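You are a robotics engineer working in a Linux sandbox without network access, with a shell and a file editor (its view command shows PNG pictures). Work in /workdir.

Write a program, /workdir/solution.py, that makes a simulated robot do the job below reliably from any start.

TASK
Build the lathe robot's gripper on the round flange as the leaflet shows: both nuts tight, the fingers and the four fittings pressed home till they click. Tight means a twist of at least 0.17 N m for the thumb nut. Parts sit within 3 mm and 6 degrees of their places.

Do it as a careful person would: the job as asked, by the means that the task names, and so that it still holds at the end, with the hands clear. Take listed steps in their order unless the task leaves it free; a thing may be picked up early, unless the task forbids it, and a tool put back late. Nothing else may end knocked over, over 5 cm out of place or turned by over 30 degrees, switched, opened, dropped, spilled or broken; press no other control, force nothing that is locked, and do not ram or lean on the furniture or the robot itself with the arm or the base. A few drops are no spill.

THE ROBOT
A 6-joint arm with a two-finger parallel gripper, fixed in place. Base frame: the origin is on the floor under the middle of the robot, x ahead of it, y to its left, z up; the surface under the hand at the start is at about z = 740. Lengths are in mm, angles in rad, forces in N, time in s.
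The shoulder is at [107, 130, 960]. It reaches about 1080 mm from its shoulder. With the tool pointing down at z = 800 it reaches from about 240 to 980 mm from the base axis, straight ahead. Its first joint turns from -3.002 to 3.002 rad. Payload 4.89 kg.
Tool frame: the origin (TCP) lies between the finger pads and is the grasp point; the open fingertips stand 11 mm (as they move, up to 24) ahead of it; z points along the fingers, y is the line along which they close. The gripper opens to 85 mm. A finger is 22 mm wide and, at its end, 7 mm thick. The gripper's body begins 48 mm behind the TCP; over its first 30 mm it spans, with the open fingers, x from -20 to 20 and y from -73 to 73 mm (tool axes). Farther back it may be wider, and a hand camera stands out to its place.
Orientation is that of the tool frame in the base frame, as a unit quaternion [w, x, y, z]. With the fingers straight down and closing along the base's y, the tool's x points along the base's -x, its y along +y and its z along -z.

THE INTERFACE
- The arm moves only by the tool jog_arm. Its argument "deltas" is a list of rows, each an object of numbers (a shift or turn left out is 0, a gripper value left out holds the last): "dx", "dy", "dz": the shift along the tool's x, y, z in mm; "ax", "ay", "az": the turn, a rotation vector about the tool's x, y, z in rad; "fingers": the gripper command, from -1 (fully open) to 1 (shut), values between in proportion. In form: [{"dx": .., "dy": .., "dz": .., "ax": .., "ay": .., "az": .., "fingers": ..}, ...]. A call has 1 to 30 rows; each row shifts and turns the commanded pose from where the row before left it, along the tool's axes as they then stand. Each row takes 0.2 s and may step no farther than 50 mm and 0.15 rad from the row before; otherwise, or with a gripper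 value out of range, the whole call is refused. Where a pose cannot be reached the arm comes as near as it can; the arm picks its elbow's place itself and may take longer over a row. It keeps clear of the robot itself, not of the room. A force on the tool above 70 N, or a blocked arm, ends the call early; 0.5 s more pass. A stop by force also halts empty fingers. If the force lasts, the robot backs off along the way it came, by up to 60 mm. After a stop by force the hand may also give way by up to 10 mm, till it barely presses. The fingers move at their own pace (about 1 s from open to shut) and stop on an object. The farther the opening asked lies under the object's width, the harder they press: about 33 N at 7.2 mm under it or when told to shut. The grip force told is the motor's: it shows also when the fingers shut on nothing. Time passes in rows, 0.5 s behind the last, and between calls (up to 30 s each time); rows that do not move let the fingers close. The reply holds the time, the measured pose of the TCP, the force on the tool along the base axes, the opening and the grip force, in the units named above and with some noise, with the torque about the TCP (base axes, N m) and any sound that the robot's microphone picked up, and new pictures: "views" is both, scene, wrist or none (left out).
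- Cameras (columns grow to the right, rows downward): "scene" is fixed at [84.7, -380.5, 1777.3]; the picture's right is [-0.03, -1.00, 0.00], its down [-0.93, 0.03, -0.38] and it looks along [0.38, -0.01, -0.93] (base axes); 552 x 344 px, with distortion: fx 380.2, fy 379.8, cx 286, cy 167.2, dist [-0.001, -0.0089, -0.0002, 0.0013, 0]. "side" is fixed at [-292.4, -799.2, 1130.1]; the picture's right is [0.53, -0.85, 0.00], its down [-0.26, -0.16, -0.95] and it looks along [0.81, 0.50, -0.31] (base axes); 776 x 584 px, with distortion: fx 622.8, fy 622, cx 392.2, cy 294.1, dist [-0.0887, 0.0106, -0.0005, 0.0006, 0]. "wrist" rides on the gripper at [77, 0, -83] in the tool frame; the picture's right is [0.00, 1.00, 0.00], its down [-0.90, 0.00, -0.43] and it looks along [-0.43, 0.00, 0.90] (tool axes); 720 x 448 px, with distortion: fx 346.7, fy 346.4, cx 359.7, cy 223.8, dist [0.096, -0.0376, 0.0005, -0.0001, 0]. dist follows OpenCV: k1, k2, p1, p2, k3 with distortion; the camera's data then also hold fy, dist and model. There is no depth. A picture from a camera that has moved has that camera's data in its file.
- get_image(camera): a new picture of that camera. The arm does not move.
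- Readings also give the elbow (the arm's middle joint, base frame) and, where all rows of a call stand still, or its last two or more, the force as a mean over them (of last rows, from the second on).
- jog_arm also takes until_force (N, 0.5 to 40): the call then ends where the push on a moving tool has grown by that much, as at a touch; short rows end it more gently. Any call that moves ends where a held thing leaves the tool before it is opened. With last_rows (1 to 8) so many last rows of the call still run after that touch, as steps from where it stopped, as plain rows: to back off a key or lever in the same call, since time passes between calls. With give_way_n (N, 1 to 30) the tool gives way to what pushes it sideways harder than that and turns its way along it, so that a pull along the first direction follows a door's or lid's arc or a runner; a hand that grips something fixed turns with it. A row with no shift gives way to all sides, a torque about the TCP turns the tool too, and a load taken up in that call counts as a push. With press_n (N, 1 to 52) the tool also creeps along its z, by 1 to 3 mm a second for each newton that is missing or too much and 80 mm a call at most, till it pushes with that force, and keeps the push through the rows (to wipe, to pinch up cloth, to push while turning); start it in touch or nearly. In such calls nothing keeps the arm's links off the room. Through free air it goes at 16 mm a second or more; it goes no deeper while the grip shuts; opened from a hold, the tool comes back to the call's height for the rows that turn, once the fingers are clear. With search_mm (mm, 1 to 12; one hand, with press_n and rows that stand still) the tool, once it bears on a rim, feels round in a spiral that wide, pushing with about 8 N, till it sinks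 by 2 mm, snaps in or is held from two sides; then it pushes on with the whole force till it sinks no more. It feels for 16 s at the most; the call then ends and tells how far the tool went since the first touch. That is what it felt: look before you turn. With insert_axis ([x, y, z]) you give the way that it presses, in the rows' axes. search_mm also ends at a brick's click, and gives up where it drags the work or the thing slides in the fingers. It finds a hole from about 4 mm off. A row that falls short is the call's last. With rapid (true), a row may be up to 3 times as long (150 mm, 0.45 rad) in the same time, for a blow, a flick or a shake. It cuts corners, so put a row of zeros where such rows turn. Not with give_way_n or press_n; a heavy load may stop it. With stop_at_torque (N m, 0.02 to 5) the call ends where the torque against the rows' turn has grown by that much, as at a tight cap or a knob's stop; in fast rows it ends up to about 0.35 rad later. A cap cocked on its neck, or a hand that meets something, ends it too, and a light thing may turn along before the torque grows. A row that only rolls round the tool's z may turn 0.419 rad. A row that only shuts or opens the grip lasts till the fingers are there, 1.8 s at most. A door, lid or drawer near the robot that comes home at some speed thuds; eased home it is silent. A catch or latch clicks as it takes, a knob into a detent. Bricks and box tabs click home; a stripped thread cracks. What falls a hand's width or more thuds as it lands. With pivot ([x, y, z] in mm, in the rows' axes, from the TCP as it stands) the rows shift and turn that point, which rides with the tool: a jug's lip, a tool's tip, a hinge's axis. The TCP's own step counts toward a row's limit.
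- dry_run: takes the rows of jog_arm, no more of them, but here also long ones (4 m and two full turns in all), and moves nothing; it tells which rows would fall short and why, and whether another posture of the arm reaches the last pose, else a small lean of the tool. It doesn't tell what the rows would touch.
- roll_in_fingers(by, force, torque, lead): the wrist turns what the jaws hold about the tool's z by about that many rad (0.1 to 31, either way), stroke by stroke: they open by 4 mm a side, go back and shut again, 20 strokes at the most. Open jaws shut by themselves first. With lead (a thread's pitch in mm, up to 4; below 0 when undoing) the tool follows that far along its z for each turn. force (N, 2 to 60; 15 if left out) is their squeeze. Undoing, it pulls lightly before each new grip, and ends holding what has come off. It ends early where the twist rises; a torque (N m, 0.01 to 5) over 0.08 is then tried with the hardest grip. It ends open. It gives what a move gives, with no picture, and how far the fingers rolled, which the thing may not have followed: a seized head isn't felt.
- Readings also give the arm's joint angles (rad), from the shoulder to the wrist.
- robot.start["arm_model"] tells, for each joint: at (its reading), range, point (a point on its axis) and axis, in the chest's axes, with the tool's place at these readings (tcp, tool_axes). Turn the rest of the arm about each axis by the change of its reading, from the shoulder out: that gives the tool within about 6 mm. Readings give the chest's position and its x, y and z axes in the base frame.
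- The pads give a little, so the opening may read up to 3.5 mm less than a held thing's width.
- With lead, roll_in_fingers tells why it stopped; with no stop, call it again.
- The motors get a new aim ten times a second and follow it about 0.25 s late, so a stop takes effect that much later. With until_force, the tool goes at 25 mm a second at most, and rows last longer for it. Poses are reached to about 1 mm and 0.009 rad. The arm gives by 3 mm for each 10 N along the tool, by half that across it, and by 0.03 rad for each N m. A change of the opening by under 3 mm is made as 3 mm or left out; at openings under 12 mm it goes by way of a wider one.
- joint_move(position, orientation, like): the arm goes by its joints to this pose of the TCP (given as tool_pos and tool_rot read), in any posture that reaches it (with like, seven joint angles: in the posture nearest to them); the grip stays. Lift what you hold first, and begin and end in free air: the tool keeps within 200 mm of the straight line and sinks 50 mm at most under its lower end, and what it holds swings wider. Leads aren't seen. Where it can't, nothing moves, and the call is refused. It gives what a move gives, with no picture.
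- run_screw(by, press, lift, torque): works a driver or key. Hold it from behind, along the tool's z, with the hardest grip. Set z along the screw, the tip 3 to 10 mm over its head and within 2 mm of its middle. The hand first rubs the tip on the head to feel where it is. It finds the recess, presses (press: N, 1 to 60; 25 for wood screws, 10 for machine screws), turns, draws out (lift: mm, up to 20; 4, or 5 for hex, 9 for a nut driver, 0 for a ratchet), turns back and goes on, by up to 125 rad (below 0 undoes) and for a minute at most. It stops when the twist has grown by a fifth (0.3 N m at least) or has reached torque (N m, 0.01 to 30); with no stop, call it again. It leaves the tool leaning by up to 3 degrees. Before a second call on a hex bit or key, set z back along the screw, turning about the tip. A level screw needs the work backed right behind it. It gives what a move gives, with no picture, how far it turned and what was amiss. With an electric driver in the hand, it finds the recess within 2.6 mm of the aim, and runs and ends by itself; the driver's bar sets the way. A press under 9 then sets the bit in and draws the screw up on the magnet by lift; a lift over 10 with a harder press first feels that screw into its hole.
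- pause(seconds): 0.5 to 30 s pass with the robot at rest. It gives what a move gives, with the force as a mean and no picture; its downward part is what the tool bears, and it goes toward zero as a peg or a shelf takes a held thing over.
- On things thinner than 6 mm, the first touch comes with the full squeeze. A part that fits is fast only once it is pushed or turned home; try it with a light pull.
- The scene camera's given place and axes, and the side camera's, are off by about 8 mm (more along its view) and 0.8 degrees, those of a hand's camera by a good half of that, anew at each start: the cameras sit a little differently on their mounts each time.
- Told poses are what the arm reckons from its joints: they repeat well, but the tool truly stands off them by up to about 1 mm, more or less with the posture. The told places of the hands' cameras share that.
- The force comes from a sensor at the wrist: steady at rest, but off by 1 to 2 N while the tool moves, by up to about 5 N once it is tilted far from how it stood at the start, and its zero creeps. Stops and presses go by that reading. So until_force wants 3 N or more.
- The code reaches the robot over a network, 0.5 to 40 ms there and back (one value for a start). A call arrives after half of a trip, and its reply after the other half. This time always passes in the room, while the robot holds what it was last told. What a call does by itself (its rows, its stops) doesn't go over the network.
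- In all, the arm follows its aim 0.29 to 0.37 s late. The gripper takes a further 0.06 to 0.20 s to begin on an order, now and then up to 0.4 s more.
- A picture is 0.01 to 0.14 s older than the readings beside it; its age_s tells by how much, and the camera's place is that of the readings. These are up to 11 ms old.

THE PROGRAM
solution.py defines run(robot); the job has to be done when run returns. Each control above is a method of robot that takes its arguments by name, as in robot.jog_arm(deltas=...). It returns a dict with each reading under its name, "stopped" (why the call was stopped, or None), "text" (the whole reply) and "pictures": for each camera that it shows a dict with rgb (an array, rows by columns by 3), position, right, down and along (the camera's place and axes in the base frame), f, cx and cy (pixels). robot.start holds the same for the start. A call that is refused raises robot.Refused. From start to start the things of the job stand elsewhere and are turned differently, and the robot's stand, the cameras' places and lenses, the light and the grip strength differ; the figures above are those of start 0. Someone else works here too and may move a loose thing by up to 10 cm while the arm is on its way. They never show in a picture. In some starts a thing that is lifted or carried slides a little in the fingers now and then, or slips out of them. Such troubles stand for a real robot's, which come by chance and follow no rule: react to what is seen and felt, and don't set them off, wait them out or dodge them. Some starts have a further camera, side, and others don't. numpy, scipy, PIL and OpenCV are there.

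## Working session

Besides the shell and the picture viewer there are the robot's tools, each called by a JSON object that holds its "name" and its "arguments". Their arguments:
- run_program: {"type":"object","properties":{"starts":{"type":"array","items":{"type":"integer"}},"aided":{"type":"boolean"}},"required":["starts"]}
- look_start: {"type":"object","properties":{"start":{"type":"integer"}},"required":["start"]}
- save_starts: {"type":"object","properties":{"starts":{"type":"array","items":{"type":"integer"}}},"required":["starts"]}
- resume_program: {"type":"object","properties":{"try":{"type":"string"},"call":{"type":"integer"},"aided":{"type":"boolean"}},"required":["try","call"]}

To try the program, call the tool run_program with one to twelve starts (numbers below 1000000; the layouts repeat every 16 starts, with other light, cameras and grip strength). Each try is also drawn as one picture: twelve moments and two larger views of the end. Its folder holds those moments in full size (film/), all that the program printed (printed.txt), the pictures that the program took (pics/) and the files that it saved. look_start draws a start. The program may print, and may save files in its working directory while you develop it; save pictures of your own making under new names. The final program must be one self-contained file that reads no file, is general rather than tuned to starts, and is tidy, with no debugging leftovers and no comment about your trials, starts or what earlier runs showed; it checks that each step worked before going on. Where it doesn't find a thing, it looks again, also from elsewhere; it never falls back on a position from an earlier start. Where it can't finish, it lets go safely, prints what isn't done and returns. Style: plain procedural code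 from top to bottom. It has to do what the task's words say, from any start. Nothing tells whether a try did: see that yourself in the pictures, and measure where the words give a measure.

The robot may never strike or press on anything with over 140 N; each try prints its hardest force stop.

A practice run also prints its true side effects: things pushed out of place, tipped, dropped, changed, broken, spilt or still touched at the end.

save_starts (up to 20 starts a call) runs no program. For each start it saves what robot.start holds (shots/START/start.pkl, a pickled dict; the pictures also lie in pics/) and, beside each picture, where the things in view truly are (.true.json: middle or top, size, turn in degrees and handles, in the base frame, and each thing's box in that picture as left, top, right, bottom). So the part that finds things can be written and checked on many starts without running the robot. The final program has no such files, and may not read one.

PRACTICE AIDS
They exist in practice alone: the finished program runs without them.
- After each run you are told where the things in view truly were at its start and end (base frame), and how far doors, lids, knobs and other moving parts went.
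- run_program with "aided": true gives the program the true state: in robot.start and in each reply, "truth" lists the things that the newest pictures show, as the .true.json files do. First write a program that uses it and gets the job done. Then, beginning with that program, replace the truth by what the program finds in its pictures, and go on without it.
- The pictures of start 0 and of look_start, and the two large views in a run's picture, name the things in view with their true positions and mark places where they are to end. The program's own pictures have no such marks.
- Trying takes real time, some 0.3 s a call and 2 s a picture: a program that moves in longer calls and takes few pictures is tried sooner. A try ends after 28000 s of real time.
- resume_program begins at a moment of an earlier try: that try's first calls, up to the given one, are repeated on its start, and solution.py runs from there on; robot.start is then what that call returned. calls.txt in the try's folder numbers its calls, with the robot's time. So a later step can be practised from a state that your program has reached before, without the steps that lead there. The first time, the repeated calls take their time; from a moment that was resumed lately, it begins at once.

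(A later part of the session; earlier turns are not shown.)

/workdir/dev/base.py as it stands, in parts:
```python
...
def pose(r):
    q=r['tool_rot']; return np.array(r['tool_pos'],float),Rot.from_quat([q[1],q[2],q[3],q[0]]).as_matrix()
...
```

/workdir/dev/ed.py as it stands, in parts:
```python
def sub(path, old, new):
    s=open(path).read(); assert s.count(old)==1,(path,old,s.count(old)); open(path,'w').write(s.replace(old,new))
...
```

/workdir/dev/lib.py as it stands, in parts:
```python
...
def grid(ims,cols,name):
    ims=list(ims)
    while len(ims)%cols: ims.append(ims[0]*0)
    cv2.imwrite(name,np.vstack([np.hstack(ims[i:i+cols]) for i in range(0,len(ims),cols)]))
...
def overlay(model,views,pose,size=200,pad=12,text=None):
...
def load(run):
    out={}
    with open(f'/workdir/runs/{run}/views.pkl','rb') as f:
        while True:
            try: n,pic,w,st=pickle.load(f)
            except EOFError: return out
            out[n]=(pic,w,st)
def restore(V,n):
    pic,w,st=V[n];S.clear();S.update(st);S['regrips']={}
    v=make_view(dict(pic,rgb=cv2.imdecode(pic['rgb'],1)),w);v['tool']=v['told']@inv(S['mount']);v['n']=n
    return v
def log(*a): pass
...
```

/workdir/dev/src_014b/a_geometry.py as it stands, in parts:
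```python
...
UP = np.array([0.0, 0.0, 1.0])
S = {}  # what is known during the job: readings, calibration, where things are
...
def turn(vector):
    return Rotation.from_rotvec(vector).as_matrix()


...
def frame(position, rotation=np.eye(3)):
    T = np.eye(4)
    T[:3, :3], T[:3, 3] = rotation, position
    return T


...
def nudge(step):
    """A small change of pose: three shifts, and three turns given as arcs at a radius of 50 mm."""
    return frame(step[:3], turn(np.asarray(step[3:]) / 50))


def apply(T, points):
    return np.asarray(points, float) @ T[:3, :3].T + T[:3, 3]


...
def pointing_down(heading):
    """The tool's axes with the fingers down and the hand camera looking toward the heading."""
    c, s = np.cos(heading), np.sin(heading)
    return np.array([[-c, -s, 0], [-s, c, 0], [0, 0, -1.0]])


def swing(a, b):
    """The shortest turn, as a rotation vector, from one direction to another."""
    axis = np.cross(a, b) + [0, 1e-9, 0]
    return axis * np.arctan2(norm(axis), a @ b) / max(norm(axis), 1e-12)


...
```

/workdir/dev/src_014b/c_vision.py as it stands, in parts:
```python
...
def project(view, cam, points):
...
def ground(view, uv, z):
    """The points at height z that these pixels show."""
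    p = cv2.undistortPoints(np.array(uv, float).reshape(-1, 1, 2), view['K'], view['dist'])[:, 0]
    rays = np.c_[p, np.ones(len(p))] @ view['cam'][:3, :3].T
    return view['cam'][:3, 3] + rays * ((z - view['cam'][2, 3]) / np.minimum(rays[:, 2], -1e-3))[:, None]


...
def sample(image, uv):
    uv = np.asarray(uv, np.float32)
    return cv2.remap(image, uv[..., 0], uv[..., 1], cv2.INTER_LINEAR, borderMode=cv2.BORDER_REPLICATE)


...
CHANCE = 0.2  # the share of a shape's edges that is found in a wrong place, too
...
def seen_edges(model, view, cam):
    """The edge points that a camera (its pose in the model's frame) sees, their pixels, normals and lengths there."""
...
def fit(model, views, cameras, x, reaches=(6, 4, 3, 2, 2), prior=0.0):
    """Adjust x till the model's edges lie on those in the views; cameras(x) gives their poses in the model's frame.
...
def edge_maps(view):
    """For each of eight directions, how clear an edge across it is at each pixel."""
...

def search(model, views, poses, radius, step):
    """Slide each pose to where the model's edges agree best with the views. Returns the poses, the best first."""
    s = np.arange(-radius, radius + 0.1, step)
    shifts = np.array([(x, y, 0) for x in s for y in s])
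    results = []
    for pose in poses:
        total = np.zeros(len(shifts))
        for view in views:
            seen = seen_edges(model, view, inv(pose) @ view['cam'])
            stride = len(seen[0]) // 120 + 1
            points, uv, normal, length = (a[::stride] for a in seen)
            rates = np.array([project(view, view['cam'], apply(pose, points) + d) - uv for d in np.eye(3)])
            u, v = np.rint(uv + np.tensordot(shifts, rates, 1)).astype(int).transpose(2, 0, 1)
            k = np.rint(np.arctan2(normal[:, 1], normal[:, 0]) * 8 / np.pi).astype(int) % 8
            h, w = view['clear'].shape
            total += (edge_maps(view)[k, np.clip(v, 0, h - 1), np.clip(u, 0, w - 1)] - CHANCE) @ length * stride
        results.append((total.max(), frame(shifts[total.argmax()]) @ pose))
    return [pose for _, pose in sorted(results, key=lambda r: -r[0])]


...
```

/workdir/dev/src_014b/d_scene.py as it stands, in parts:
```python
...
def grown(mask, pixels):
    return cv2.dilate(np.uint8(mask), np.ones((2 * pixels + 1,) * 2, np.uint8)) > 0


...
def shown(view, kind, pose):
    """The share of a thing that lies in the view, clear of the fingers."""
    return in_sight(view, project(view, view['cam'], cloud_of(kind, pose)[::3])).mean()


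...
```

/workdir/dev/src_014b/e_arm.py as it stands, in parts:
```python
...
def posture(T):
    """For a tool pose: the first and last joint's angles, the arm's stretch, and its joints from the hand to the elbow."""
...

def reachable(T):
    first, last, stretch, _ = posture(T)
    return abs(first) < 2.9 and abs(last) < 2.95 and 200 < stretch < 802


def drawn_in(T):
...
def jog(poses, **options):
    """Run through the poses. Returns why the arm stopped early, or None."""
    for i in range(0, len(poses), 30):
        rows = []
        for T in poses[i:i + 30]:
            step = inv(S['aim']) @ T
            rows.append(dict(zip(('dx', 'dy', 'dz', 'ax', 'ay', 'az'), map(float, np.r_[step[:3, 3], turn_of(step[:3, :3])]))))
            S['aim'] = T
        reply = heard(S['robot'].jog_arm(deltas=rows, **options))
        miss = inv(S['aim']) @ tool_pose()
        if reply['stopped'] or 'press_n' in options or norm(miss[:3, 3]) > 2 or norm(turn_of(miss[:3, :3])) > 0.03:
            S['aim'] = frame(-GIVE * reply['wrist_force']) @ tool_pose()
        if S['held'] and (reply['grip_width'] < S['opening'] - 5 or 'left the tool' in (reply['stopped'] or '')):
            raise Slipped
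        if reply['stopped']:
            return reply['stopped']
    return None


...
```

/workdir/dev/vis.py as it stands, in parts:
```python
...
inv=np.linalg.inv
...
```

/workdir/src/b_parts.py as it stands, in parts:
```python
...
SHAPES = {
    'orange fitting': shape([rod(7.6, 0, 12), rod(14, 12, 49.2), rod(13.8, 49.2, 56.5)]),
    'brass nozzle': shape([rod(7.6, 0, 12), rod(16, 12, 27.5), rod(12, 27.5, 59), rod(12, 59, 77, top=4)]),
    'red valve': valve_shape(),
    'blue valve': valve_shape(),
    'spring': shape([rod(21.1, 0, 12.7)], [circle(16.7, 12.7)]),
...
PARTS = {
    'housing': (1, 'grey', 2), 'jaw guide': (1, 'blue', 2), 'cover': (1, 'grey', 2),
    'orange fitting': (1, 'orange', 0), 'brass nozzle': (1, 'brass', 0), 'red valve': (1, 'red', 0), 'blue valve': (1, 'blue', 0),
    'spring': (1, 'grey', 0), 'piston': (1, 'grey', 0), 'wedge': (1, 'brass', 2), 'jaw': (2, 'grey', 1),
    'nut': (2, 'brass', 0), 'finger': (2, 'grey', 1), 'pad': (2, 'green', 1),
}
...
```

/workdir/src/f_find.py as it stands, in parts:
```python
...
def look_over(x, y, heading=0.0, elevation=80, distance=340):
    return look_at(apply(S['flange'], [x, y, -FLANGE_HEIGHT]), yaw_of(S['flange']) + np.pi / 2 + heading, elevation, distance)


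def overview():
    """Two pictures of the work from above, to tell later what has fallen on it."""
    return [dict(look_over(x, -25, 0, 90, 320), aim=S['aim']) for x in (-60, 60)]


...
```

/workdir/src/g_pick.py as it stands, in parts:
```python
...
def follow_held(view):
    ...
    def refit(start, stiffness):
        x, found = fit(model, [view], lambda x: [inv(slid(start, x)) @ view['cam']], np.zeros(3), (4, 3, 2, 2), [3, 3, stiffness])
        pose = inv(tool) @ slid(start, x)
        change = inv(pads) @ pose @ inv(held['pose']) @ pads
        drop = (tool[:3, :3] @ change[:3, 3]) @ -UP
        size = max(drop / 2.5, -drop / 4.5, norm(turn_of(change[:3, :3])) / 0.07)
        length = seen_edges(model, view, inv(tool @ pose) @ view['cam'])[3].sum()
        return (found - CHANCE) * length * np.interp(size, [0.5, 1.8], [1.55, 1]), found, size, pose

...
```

View /workdir/dev/o.png

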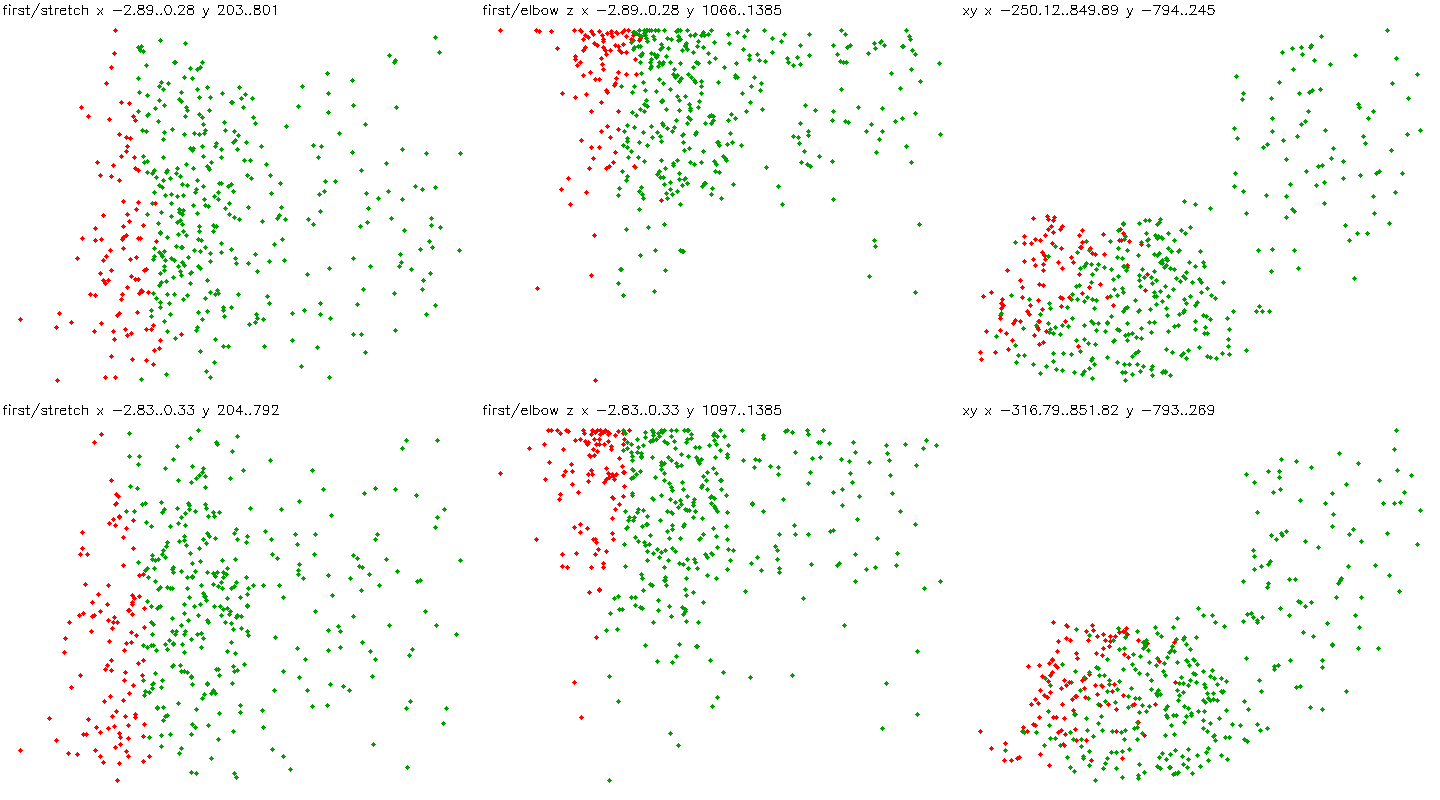

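```bash
cd /workdir && export OMP_NUM_THREADS=1 OPENBLAS_NUM_THREADS=1 && cat > dev/t26.py <<'E'
exec(open('/workdir/dev/lib.py').read())
for s in (53,2):
    sh,res=pickle.load(open(f'/workdir/runs/016_start{s}/dry.pkl','rb'))
    S['shoulder']=sh
    R=np.array([(*posture(T)[:3:2],'every' not in t) for T,n,t in res])
    for lo in range(200,800,100):
        r=R[(R[:,1]>lo)&(R[:,1]<lo+100)]
        print(s,lo,np.sort(r[r[:,2]==1,0])[-3:],np.sort(r[r[:,2]==0,0])[:3])
import os
for d in sorted(glob.glob('runs/01[345]_start*')):
    run=os.path.basename(d)
    with open(d+'/views.pkl','rb') as f:
        for i in range(17):
            try: n,pic,w,st=pickle.load(f)
            except EOFError: break
    S.update(st)
    fs=[posture(frame(t['pose'][:3,3]+[0,0,40],pointing_down(0)))[0] for t in st['things'] if not t.get('fixed')]
    print(run,st['flange'][:3,3].round(),round(min(fs),2),round(max(fs),2), [round(posture(frame(apply(st['flange'],[x,y,0]),pointing_down(0)))[0],2) for x,y in ((-610,-255),(610,-255),(610,400))])
E
python dev/t26.py
```

```text
53 200 [-1.88 -1.87 -1.72] [-2.01 -1.83 -1.82]
53 300 [-1.99 -1.97 -1.96] [-1.94 -1.94 -1.93]
53 400 [-2.02 -1.99 -1.91] [-1.96 -1.92 -1.92]
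53 500 [-2.04 -2.03 -1.91] [-2.   -1.99 -1.97]
53 600 [-2.09 -2.07 -2.06] [-2.03 -2.02 -2.  ]
53 700 [-2.26 -2.22 -2.2 ] [-2.03 -2.03 -2.02]
2 200 [-1.94 -1.93 -1.9 ] [-1.9  -1.81 -1.81]
2 300 [-1.99 -1.97 -1.95] [-1.94 -1.93 -1.93]
2 400 [-1.94 -1.93 -1.93] [-1.94 -1.91 -1.88]
2 500 [-1.97 -1.97 -1.94] [-1.97 -1.92 -1.91]
2 600 [-2.08 -2.06 -2.01] [-2.06 -2.04 -2.01]
2 700 [-2.29 -2.24 -2.17] [-2.04 -2.04 -1.97]
013_start18 [ 558. -417.  776.] -1.49 -0.39 [np.float64(0.08), np.float64(-1.94), np.float64(-1.38)]
013_start19 [ 559. -347.  776.] -1.62 -0.15 [np.float64(0.17), np.float64(-1.98), np.float64(-1.37)]
013_start20 [ 700. -417.  777.] -1.29 -0.28 [np.float64(0.07), np.float64(-1.73), np.float64(-1.27)]
013_start21 [ 488. -346.  776.] -1.65 -0.23 [np.float64(0.19), np.float64(-2.09), np.float64(-1.44)]
013_start22 [ 593. -452.  776.] -1.26 -0.28 [np.float64(0.03), np.float64(-1.87), np.float64(-1.36)]
013_start23 [ 594. -312.  776.] -1.47 -0.1 [np.float64(0.2), np.float64(-1.95), np.float64(-1.33)]
013_start26 [ 594. -311.  776.] -1.4 -0.1 [np.float64(0.21), np.float64(-1.95), np.float64(-1.33)]
013_start31 [ 594. -452.  776.] -1.46 -0.38 [np.float64(0.03), np.float64(-1.87), np.float64(-1.36)]
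014_start36 [ 701. -417.  776.] -1.29 -0.28 [np.float64(0.07), np.float64(-1.73), np.float64(-1.27)]
014_start39 [ 594. -311.  776.] -1.47 -0.1 [np.float64(0.21), np.float64(-1.95), np.float64(-1.33)]
014_start40 [ 594. -312.  776.] -1.41 -0.24 [np.float64(0.2), np.float64(-1.95), np.float64(-1.33)]
014_start41 [ 454. -382.  776.] -1.72 -0.39 [np.float64(0.15), np.float64(-2.1), np.float64(-1.47)]
014_start43 [ 558. -347.  776.] -1.54 -0.23 [np.float64(0.17), np.float64(-1.98), np.float64(-1.37)]
014_start44 [ 630. -416.  776.] -1.38 -0.36 [np.float64(0.07), np.float64(-1.83), np.float64(-1.32)]
014_start45 [ 559. -347.  776.] -1.54 -0.18 [np.float64(0.17), np.float64(-1.98), np.float64(-1.37)]
014_start46 [ 559. -347.  776.] -1.68 -0.19 [np.float64(0.17), np.float64(-1.98), np.float64(-1.37)]
015_start48 [ 488. -347.  776.] -1.7 -0.22 [np.float64(0.19), np.float64(-2.09), np.float64(-1.44)]
015_start49 [ 523. -381.  776.] -1.67 -0.27 [np.float64(0.13), np.float64(-2.01), np.float64(-1.41)]
015_start51 [ 558. -347.  776.] -1.62 -0.15 [np.float64(0.17), np.float64(-1.98), np.float64(-1.37)]
015_start52 [ 701. -416.  776.] -1.29 -0.28 [np.float64(0.07), np.float64(-1.73), np.float64(-1.27)]
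015_start53 [ 487. -346.  776.] -1.65 -0.23 [np.float64(0.19), np.float64(-2.09), np.float64(-1.44)]
015_start54 [ 595. -451.  775.] -1.25 -0.27 [np.float64(0.03), np.float64(-1.87), np.float64(-1.36)]
015_start56 [ 594. -310.  776.] -1.41 -0.18 [np.float64(0.21), np.float64(-1.95), np.float64(-1.33)]
015_start57 [ 452. -382.  776.] -1.72 -0.27 [np.float64(0.15), np.float64(-2.1), np.float64(-1.47)]
015_start58 [ 594. -311.  776.] -1.4 -0.1 [np.float64(0.21), np.float64(-1.95), np.float64(-1.33)]
015_start59 [ 557. -346.  776.] -1.54 -0.23 [np.float64(0.17), np.float64(-1.98), np.float64(-1.37)]
015_start61 [ 560. -346.  777.] -1.54 -0.18 [np.float64(0.17), np.float64(-1.98), np.float64(-1.37)]
015_start62 [ 560. -346.  776.] -1.68 -0.19 [np.float64(0.17), np.float64(-1.98), np.float64(-1.37)]
```

```bash
cd /workdir && export OMP_NUM_THREADS=1 OPENBLAS_NUM_THREADS=1 && cat dev/ed.py && cat > /tmp/e.py <<'E'
exec(open('dev/ed.py').read())
sub('src/e_arm.py','''def reachable(T):
    first, last, stretch, _ = posture(T)
    return abs(first) < 2.9 and abs(last) < 2.95 and 200 < stretch < 802
''','''def reachable(T):
    """Whether the arm gets to a pose. Far round to the right it would meet the post on its own stand."""
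    first, last, stretch, _ = posture(T)
    return np.interp(stretch, [200, 300, 550, 700], [-1.68, -1.85, -1.88, -2.0]) < first < 2.9 and abs(last) < 2.95 and 200 < stretch < 802
''')
sub('src/e_arm.py','''        if reply['stopped']:
            return reply['stopped']
    return None
''','''        if reply['stopped'] or (norm(miss[:3, 3]) > 9 and 'press_n' not in options):
            return reply['stopped'] or 'the arm fell short'
    return None
''')
sub('src/g_pick.py','-drop / 4.5','-drop / 6')
E
python /tmp/e.py; cat > dev/t27.py <<'E'
exec(open('/workdir/dev/lib.py').read())
CASES={49:('wedge',[83,84,91,92,93,94,95,96]),52:('red valve',[28,29,40,41,42,43,44,45]),58:('finger',[183,184,195,196,197,198,199,200]),61:('wedge',[76,77,84,85,86,87,88,89]),57:('spring',[44,45,67,68,69,70,71,72]),54:('pad',[234,235,242,243,244,245,246,247]),56:('housing',[70,71,84,85,86,87,88,89])}
out={}
for s,(kind,ns) in CASES.items():
    V=load(f'015_start{s}')
    out[s]=(kind,ns,{n:V[n] for n in ns})
pickle.dump(out,open('dev/strays.pkl','wb'))
E
python dev/t27.py; cat > dev/t28.py <<'E'
exec(open('/workdir/dev/lib.py').read())
def changes(before, after):
    h, w = after['clear'].shape
    uv = np.dstack(np.meshgrid(np.arange(w), np.arange(h)))
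    there = project(before, before['cam'], ground(after, uv, S['flange'][2, 3])).reshape(h, w, 2)
    old, new = (np.log(cv2.GaussianBlur(rgb, (0, 0), 0.8) + 15) for rgb in (sample(before['rgb'], there), after['rgb']))
    new -= np.median(new - old, (0, 1))
    k=np.ones((3,3),np.uint8)
    return np.maximum(new - cv2.dilate(old, k), cv2.erode(old, k) - new).max(2) * after['clear']
ims=[]
for s,(kind,ns,V) in pickle.load(open('dev/strays.pkl','rb')).items():
    vs=[restore(V,n) for n in ns]
    for b,a in ((0,2),(1,3)):
        d=changes(vs[b],vs[a])
        c=project(vs[a],vs[a]['cam'],S['flange'][None,:3,3])[0].astype(int)
        crop=lambda im: cv2.getRectSubPix(im,(260,220),(float(c[0]),float(c[1])))[::-1,::-1]
        ims+=[crop(vs[a]['rgb'][:,:,::-1].astype(np.uint8)),crop(np.dstack([np.uint8(np.clip(d*1000,0,255))]*3))]
grid([np.ascontiguousarray(i) for i in ims],6,'dev/o.png')
E
python dev/t28.py
```

```text
def sub(path, old, new):
    s=open(path).read(); assert s.count(old)==1,(path,old,s.count(old)); open(path,'w').write(s.replace(old,new))
def between(path,a,b,new):
    s=open(path).read(); i=s.index(a); j=s.index(b,i+1) if b else len(s); open(path,'w').write(s[:i]+new+s[j:])
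```

View /workdir/dev/o.png

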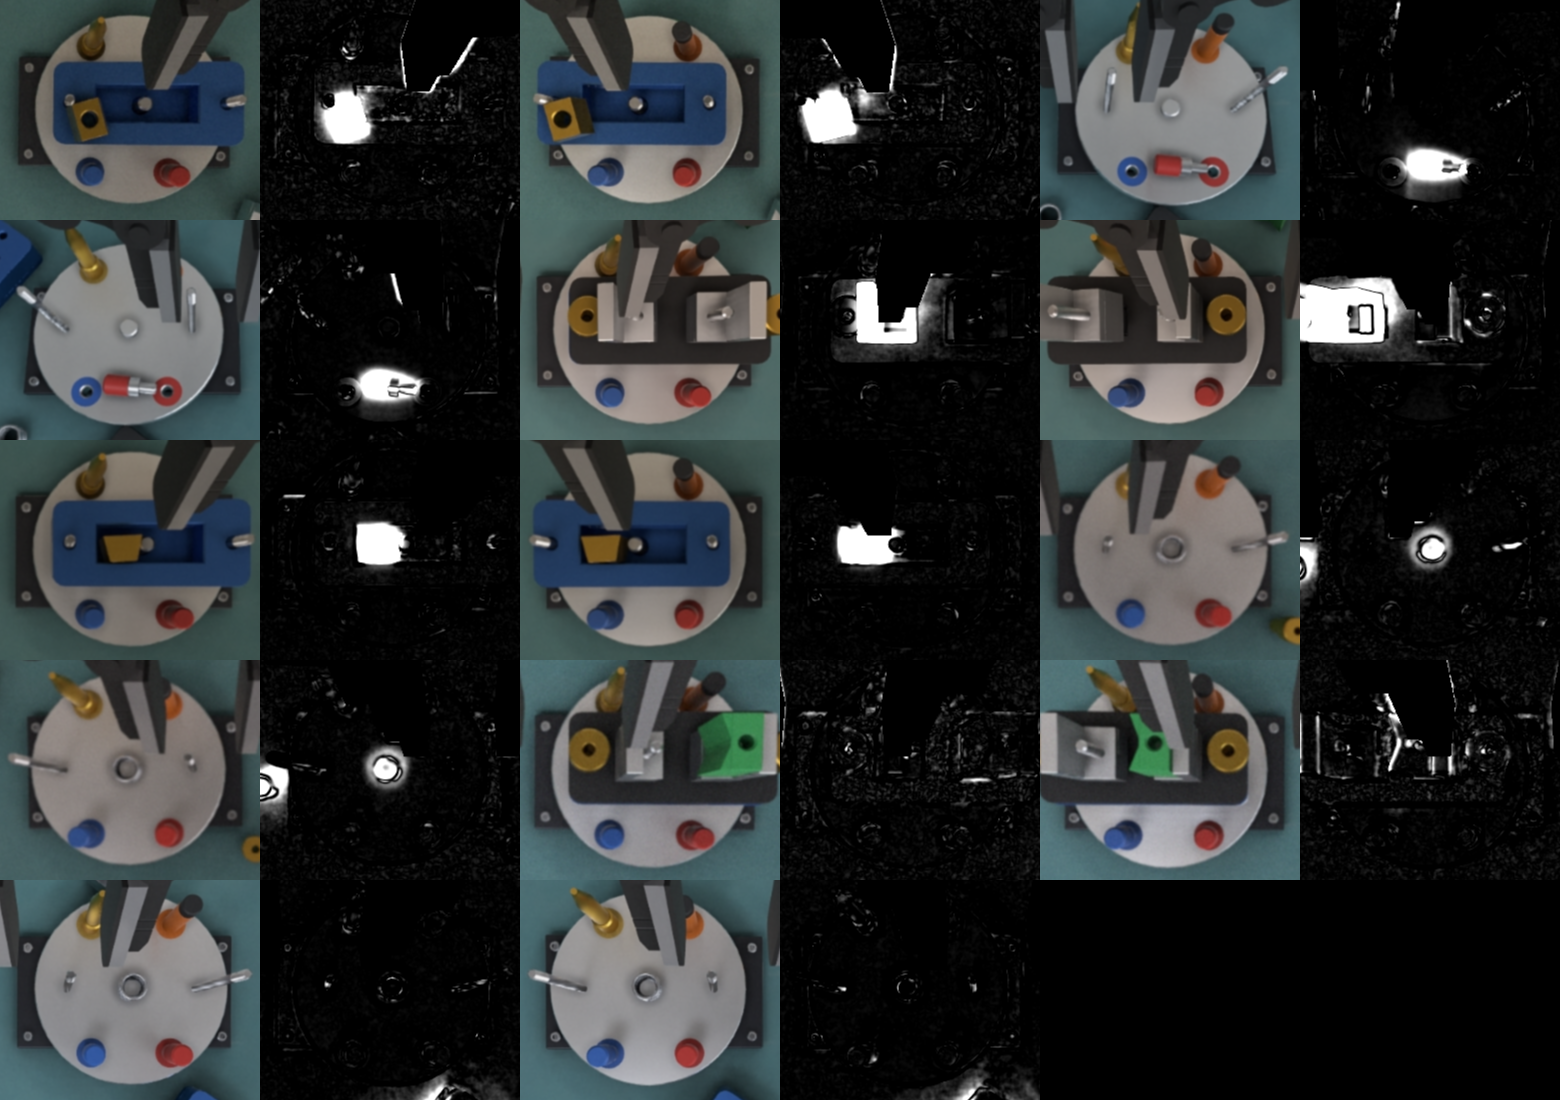

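```bash
cd /workdir && export OMP_NUM_THREADS=1 OPENBLAS_NUM_THREADS=1 && cat > /tmp/e.py <<'E'
exec(open('dev/ed.py').read())
sub('src/c_vision.py','''def search(model, views, poses, radius, step):
    """Slide each pose to where the model's edges agree best with the views. Returns the poses, the best first."""
    s = np.arange(-radius, radius + 0.1, step)
    shifts = np.array([(x, y, 0) for x in s for y in s])
''','''def search(model, views, poses, radius, step, rise=0):
    """Slide each pose to where the model's edges agree best with the views. Returns the poses, the best first."""
    s = np.arange(-radius, radius + 0.1, step)
    shifts = np.array([(x, y, z) for x in s for y in s for z in np.arange(-rise, rise + 0.1, step)])
''')
sub('src/f_find.py','look_over(x, -25, 0, 90, 320)','look_over(x, 55, 0, 80, 330)')
E
python /tmp/e.py; cat > dev/t28.py <<'E'
exec(open('/workdir/dev/lib.py').read())
def changed(before, after):
    """The pixels in which a view differs from an earlier one that was taken from the same stand."""
    h, w = after['clear'].shape
    there = project(before, before['cam'], ground(after, np.dstack(np.meshgrid(range(w), range(h))), S['flange'][2, 3]))
    old, new = (np.log(cv2.GaussianBlur(rgb, (0, 0), 0.8) + 15) for rgb in (sample(before['rgb'], there.reshape(h, w, 2)), after['rgb']))
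    new -= np.median(new - old, (0, 1))
    change = np.maximum(new - cv2.dilate(old, None), cv2.erode(old, None) - new).max(2)
    return np.float32(np.minimum(change / 0.3, 1) * after['clear'])

def changed_spots(kind, befores, afters):
    grid = np.mgrid[-130:131:3, -130:131:3, -33:130:3].reshape(3, -1).T
    points, size = apply(S['flange'], grid), np.ptp(SHAPES[kind]['cloud'], axis=0).mean()
    score = 1
    for before, after in zip(befores, afters):
        uv = project(after, after['cam'], points).reshape(87, -1, 2)
        score = score * sample(cv2.GaussianBlur(changed(before, after), (0, 0), size * 0.45), uv).ravel()
    spots = []
    while score.max() > 0.05 and len(spots)<4:
        spots.append((points[score.argmax()],score.max()))
        score[norm(points - spots[-1][0], axis=1) < 2*size] = 0
    return spots

def attitudes(kind, step):
    """Turns that are spread evenly over all the ways in which a part can lie."""
    count = int(4 * np.pi / step ** 2)
    z, a = np.linspace(-1, 1, count), np.arange(count) * 2.39996
    spins = np.arange(0, 2 * np.pi / PARTS[kind][2], step) if PARTS[kind][2] else [0]
    return [turn(swing(UP, axis)) @ turn([0, 0, spin]) for axis in np.c_[np.sqrt(1 - z * z) * [np.cos(a), np.sin(a)], ].T.tolist() for spin in spins]

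def attitudes(kind, step):
    spins = np.arange(0, 2 * np.pi / PARTS[kind][2], step) if PARTS[kind][2] else [0]
    return [turn([0, 0, yaw]) @ turn([0, tilt, 0]) @ turn([0, 0, spin - yaw]) for tilt in np.linspace(0, np.pi, 2*int(np.pi / step/2) + 3)
            for yaw in np.linspace(0, 2 * np.pi, int(2 * np.pi * np.sin(tilt) / step) + 1, endpoint=False) for spin in spins]

def fit_freely(kind, views, pose, reaches):
    middle = frame(UP * SHAPES[kind]['top'] / 2)
    def posed(x): return pose @ middle @ nudge(x) @ inv(middle)
    x, found = fit(SHAPES[kind], views, lambda x: [inv(posed(x)) @ v['cam'] for v in views], np.zeros(6), reaches, 1.0)
    return posed(x), found

def any_pose(kind, views, spot):
    model=SHAPES[kind]; middle = frame(-UP * model['top'] / 2)
    coarse=[]
    for v in views:
        known=np.zeros_like(v['clear'])
        for t in S['things']:
            uv=seen_edges(SHAPES[t['kind']],v,inv(t['pose'])@v['cam'])[1]
            known[tuple(np.int32(uv.round()).T[::-1])]=1
        m=edge_maps(v)
        if KN: m=np.where(grown(known,2),np.minimum(m,CHANCE),m)
        coarse.append(dict(v,maps=np.array([cv2.GaussianBlur(cv2.dilate(k,np.ones((DIL,DIL),np.uint8)),(0,0),BL)-SUBT for k in m])))
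    t=time.time()
    A=attitudes(kind,0.33)
    poses=search(model,coarse,[frame(spot,R)@middle for R in A],7.5,2.5,12.5)
    t1=time.time()-t
    res=[]
    for i,p in enumerate(poses[:40]):
        p,f=fit_freely(kind,views,p,(6,4,3,2))
        L=sum(seen_edges(model,v,inv(p)@v['cam'])[3].sum() for v in views)
        res.append(((f-CHANCE)*L,f,i,p))
    res.sort(key=lambda r:-r[0])
    print('  ',len(A),round(t1,1),round(time.time()-t,1),[(round(r[0]),round(r[1],2),r[2]) for r in res[:7]])
    return fit_freely(kind,views,res[0][3],(3,2,2))
KN,DIL,BL,SUBT=1,3,1.5,0.08
ims=[]
for s,(kind,ns,V) in pickle.load(open('dev/strays.pkl','rb')).items():
    vs=[restore(V,n) for n in ns]
    sp=changed_spots(kind,vs[:2],vs[2:4])
    print(s,kind,[(apply(inv(S['flange']),p).round(),round(float(k),2)) for p,k in sp])
    if sp:
        views=[v for v in vs[2:] if shown(v,kind,frame(sp[0][0]-UP*SHAPES[kind]['top']/2))>0.8]
        views=sorted(views,key=lambda v:norm(v['cam'][:3,3]-sp[0][0]))[:4]
        p,f=any_pose(kind,views,sp[0][0])
        print('   ->',len(views),apply(inv(S['flange'])@p,UP*SHAPES[kind]['top']/2),(inv(S['flange'])@p)[:3,2],round(f,2))
        o=overlay(SHAPES[kind],views,p,text=str(s));ims+=o+[o[0]*0]*(4-len(o))
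grid(ims,8,'dev/o.png')
E
python dev/t28.py
```

```text
49 wedge [(array([-40., -13.,  60.]), 0.92), (array([-46., -10.,  18.]), 0.67), (array([-34., -16., 102.]), 0.31), (array([-55., -10., -24.]), 0.24)]
   1280 6.7 7.6 [(629, np.float64(0.75), 0), (610, np.float64(0.74), 4), (564, np.float64(0.69), 2), (553, np.float64(0.67), 7), (533, np.float64(0.65), 6), (526, np.float64(0.66), 9), (489, np.float64(0.62), 22)]
   -> 4 [-39.24 -12.42  61.62] [-0.   -0.01  1.  ] 0.75
52 red valve [(array([ -4., -49.,   9.]), 0.66), (array([ -1., -55.,  57.]), 0.37), (array([ 14., -37., -33.]), 0.3), (array([-103.,  -88.,  -33.]), 0.07)]
   128 0.9 2.0 [(282, np.float64(0.52), 0), (265, np.float64(0.52), 2), (155, np.float64(0.38), 3), (155, np.float64(0.36), 10), (154, np.float64(0.37), 1), (150, np.float64(0.4), 4), (130, np.float64(0.35), 12)]
   -> 4 [  5.21 -49.31   7.5 ] [-0.99  0.09  0.04] 0.53
58 finger [(array([-40.,  -1.,  93.]), 0.55), (array([-37.,  11.,  27.]), 0.39), (array([-46.,  38., -33.]), 0.11)]
   2560 20.1 21.3 [(741, np.float64(0.69), 0), (464, np.float64(0.48), 4), (363, np.float64(0.52), 22), (278, np.float64(0.37), 16), (258, np.float64(0.46), 8), (228, np.float64(0.39), 2), (219, np.float64(0.35), 6)]
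   -> 4 [-28.87  -0.19  95.92] [-0.3  -0.02  0.95] 0.69
61 wedge [(array([-19.,  -1.,  57.]), 0.85), (array([-19.,   2.,  12.]), 0.6), (array([-16.,  -7.,  99.]), 0.23), (array([-25.,   5., -30.]), 0.18)]
   1280 6.4 7.3 [(370, np.float64(0.62), 10), (289, np.float64(0.5), 13), (277, np.float64(0.47), 26), (264, np.float64(0.49), 2), (257, np.float64(0.47), 11), (243, np.float64(0.48), 27), (231, np.float64(0.49), 18)]
   -> 4 [-17.84  -3.83  48.46] [ 0.05 -1.   -0.04] 0.63
57 spring [(array([-1., -1., 18.]), 0.43), (array([-106.,   -7.,  -24.]), 0.4), (array([-25., -13., 126.]), 0.33), (array([-97., -10.,  12.]), 0.3)]
   128 0.6 1.5 [(161, np.float64(0.41), 1), (146, np.float64(0.39), 3), (126, np.float64(0.36), 0), (111, np.float64(0.35), 10), (108, np.float64(0.34), 7), (105, np.float64(0.33), 4), (104, np.float64(0.34), 32)]
   -> 4 [-0.1   1.56  4.21] [-0.05 -0.3   0.95] 0.41
54 pad [(array([128., -94.,  60.]), 0.2), (array([128., -79., 126.]), 0.15)]
   2560 18.0 18.9 [(-85, np.float64(0.13), 19), (-85, np.float64(0.14), 6), (-96, np.float64(0.14), 8), (-99, np.float64(0.14), 0), (-102, np.float64(0.13), 3), (-102, np.float64(0.14), 4), (-105, np.float64(0.13), 31)]
   -> 4 [137.62 -92.69  69.39] [0.99 0.11 0.08] 0.14
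56 housing [(array([-130.,  -82.,  129.]), 0.72), (array([  20., -130.,   27.]), 0.3), (array([-130., -130.,   -6.]), 0.07)]
   1280 2.3 2.5 [(-41, np.float64(0.14), 7), (-76, np.float64(0.11), 35), (-81, np.float64(0.01), 0), (-89, np.float64(0.01), 6), (-90, np.float64(0.01), 2), (-90, np.float64(0.01), 1), (-90, np.float64(0.01), 4)]
   -> 1 [-129.37  -69.86  141.55] [-0.37 -0.41 -0.83] 0.14
```

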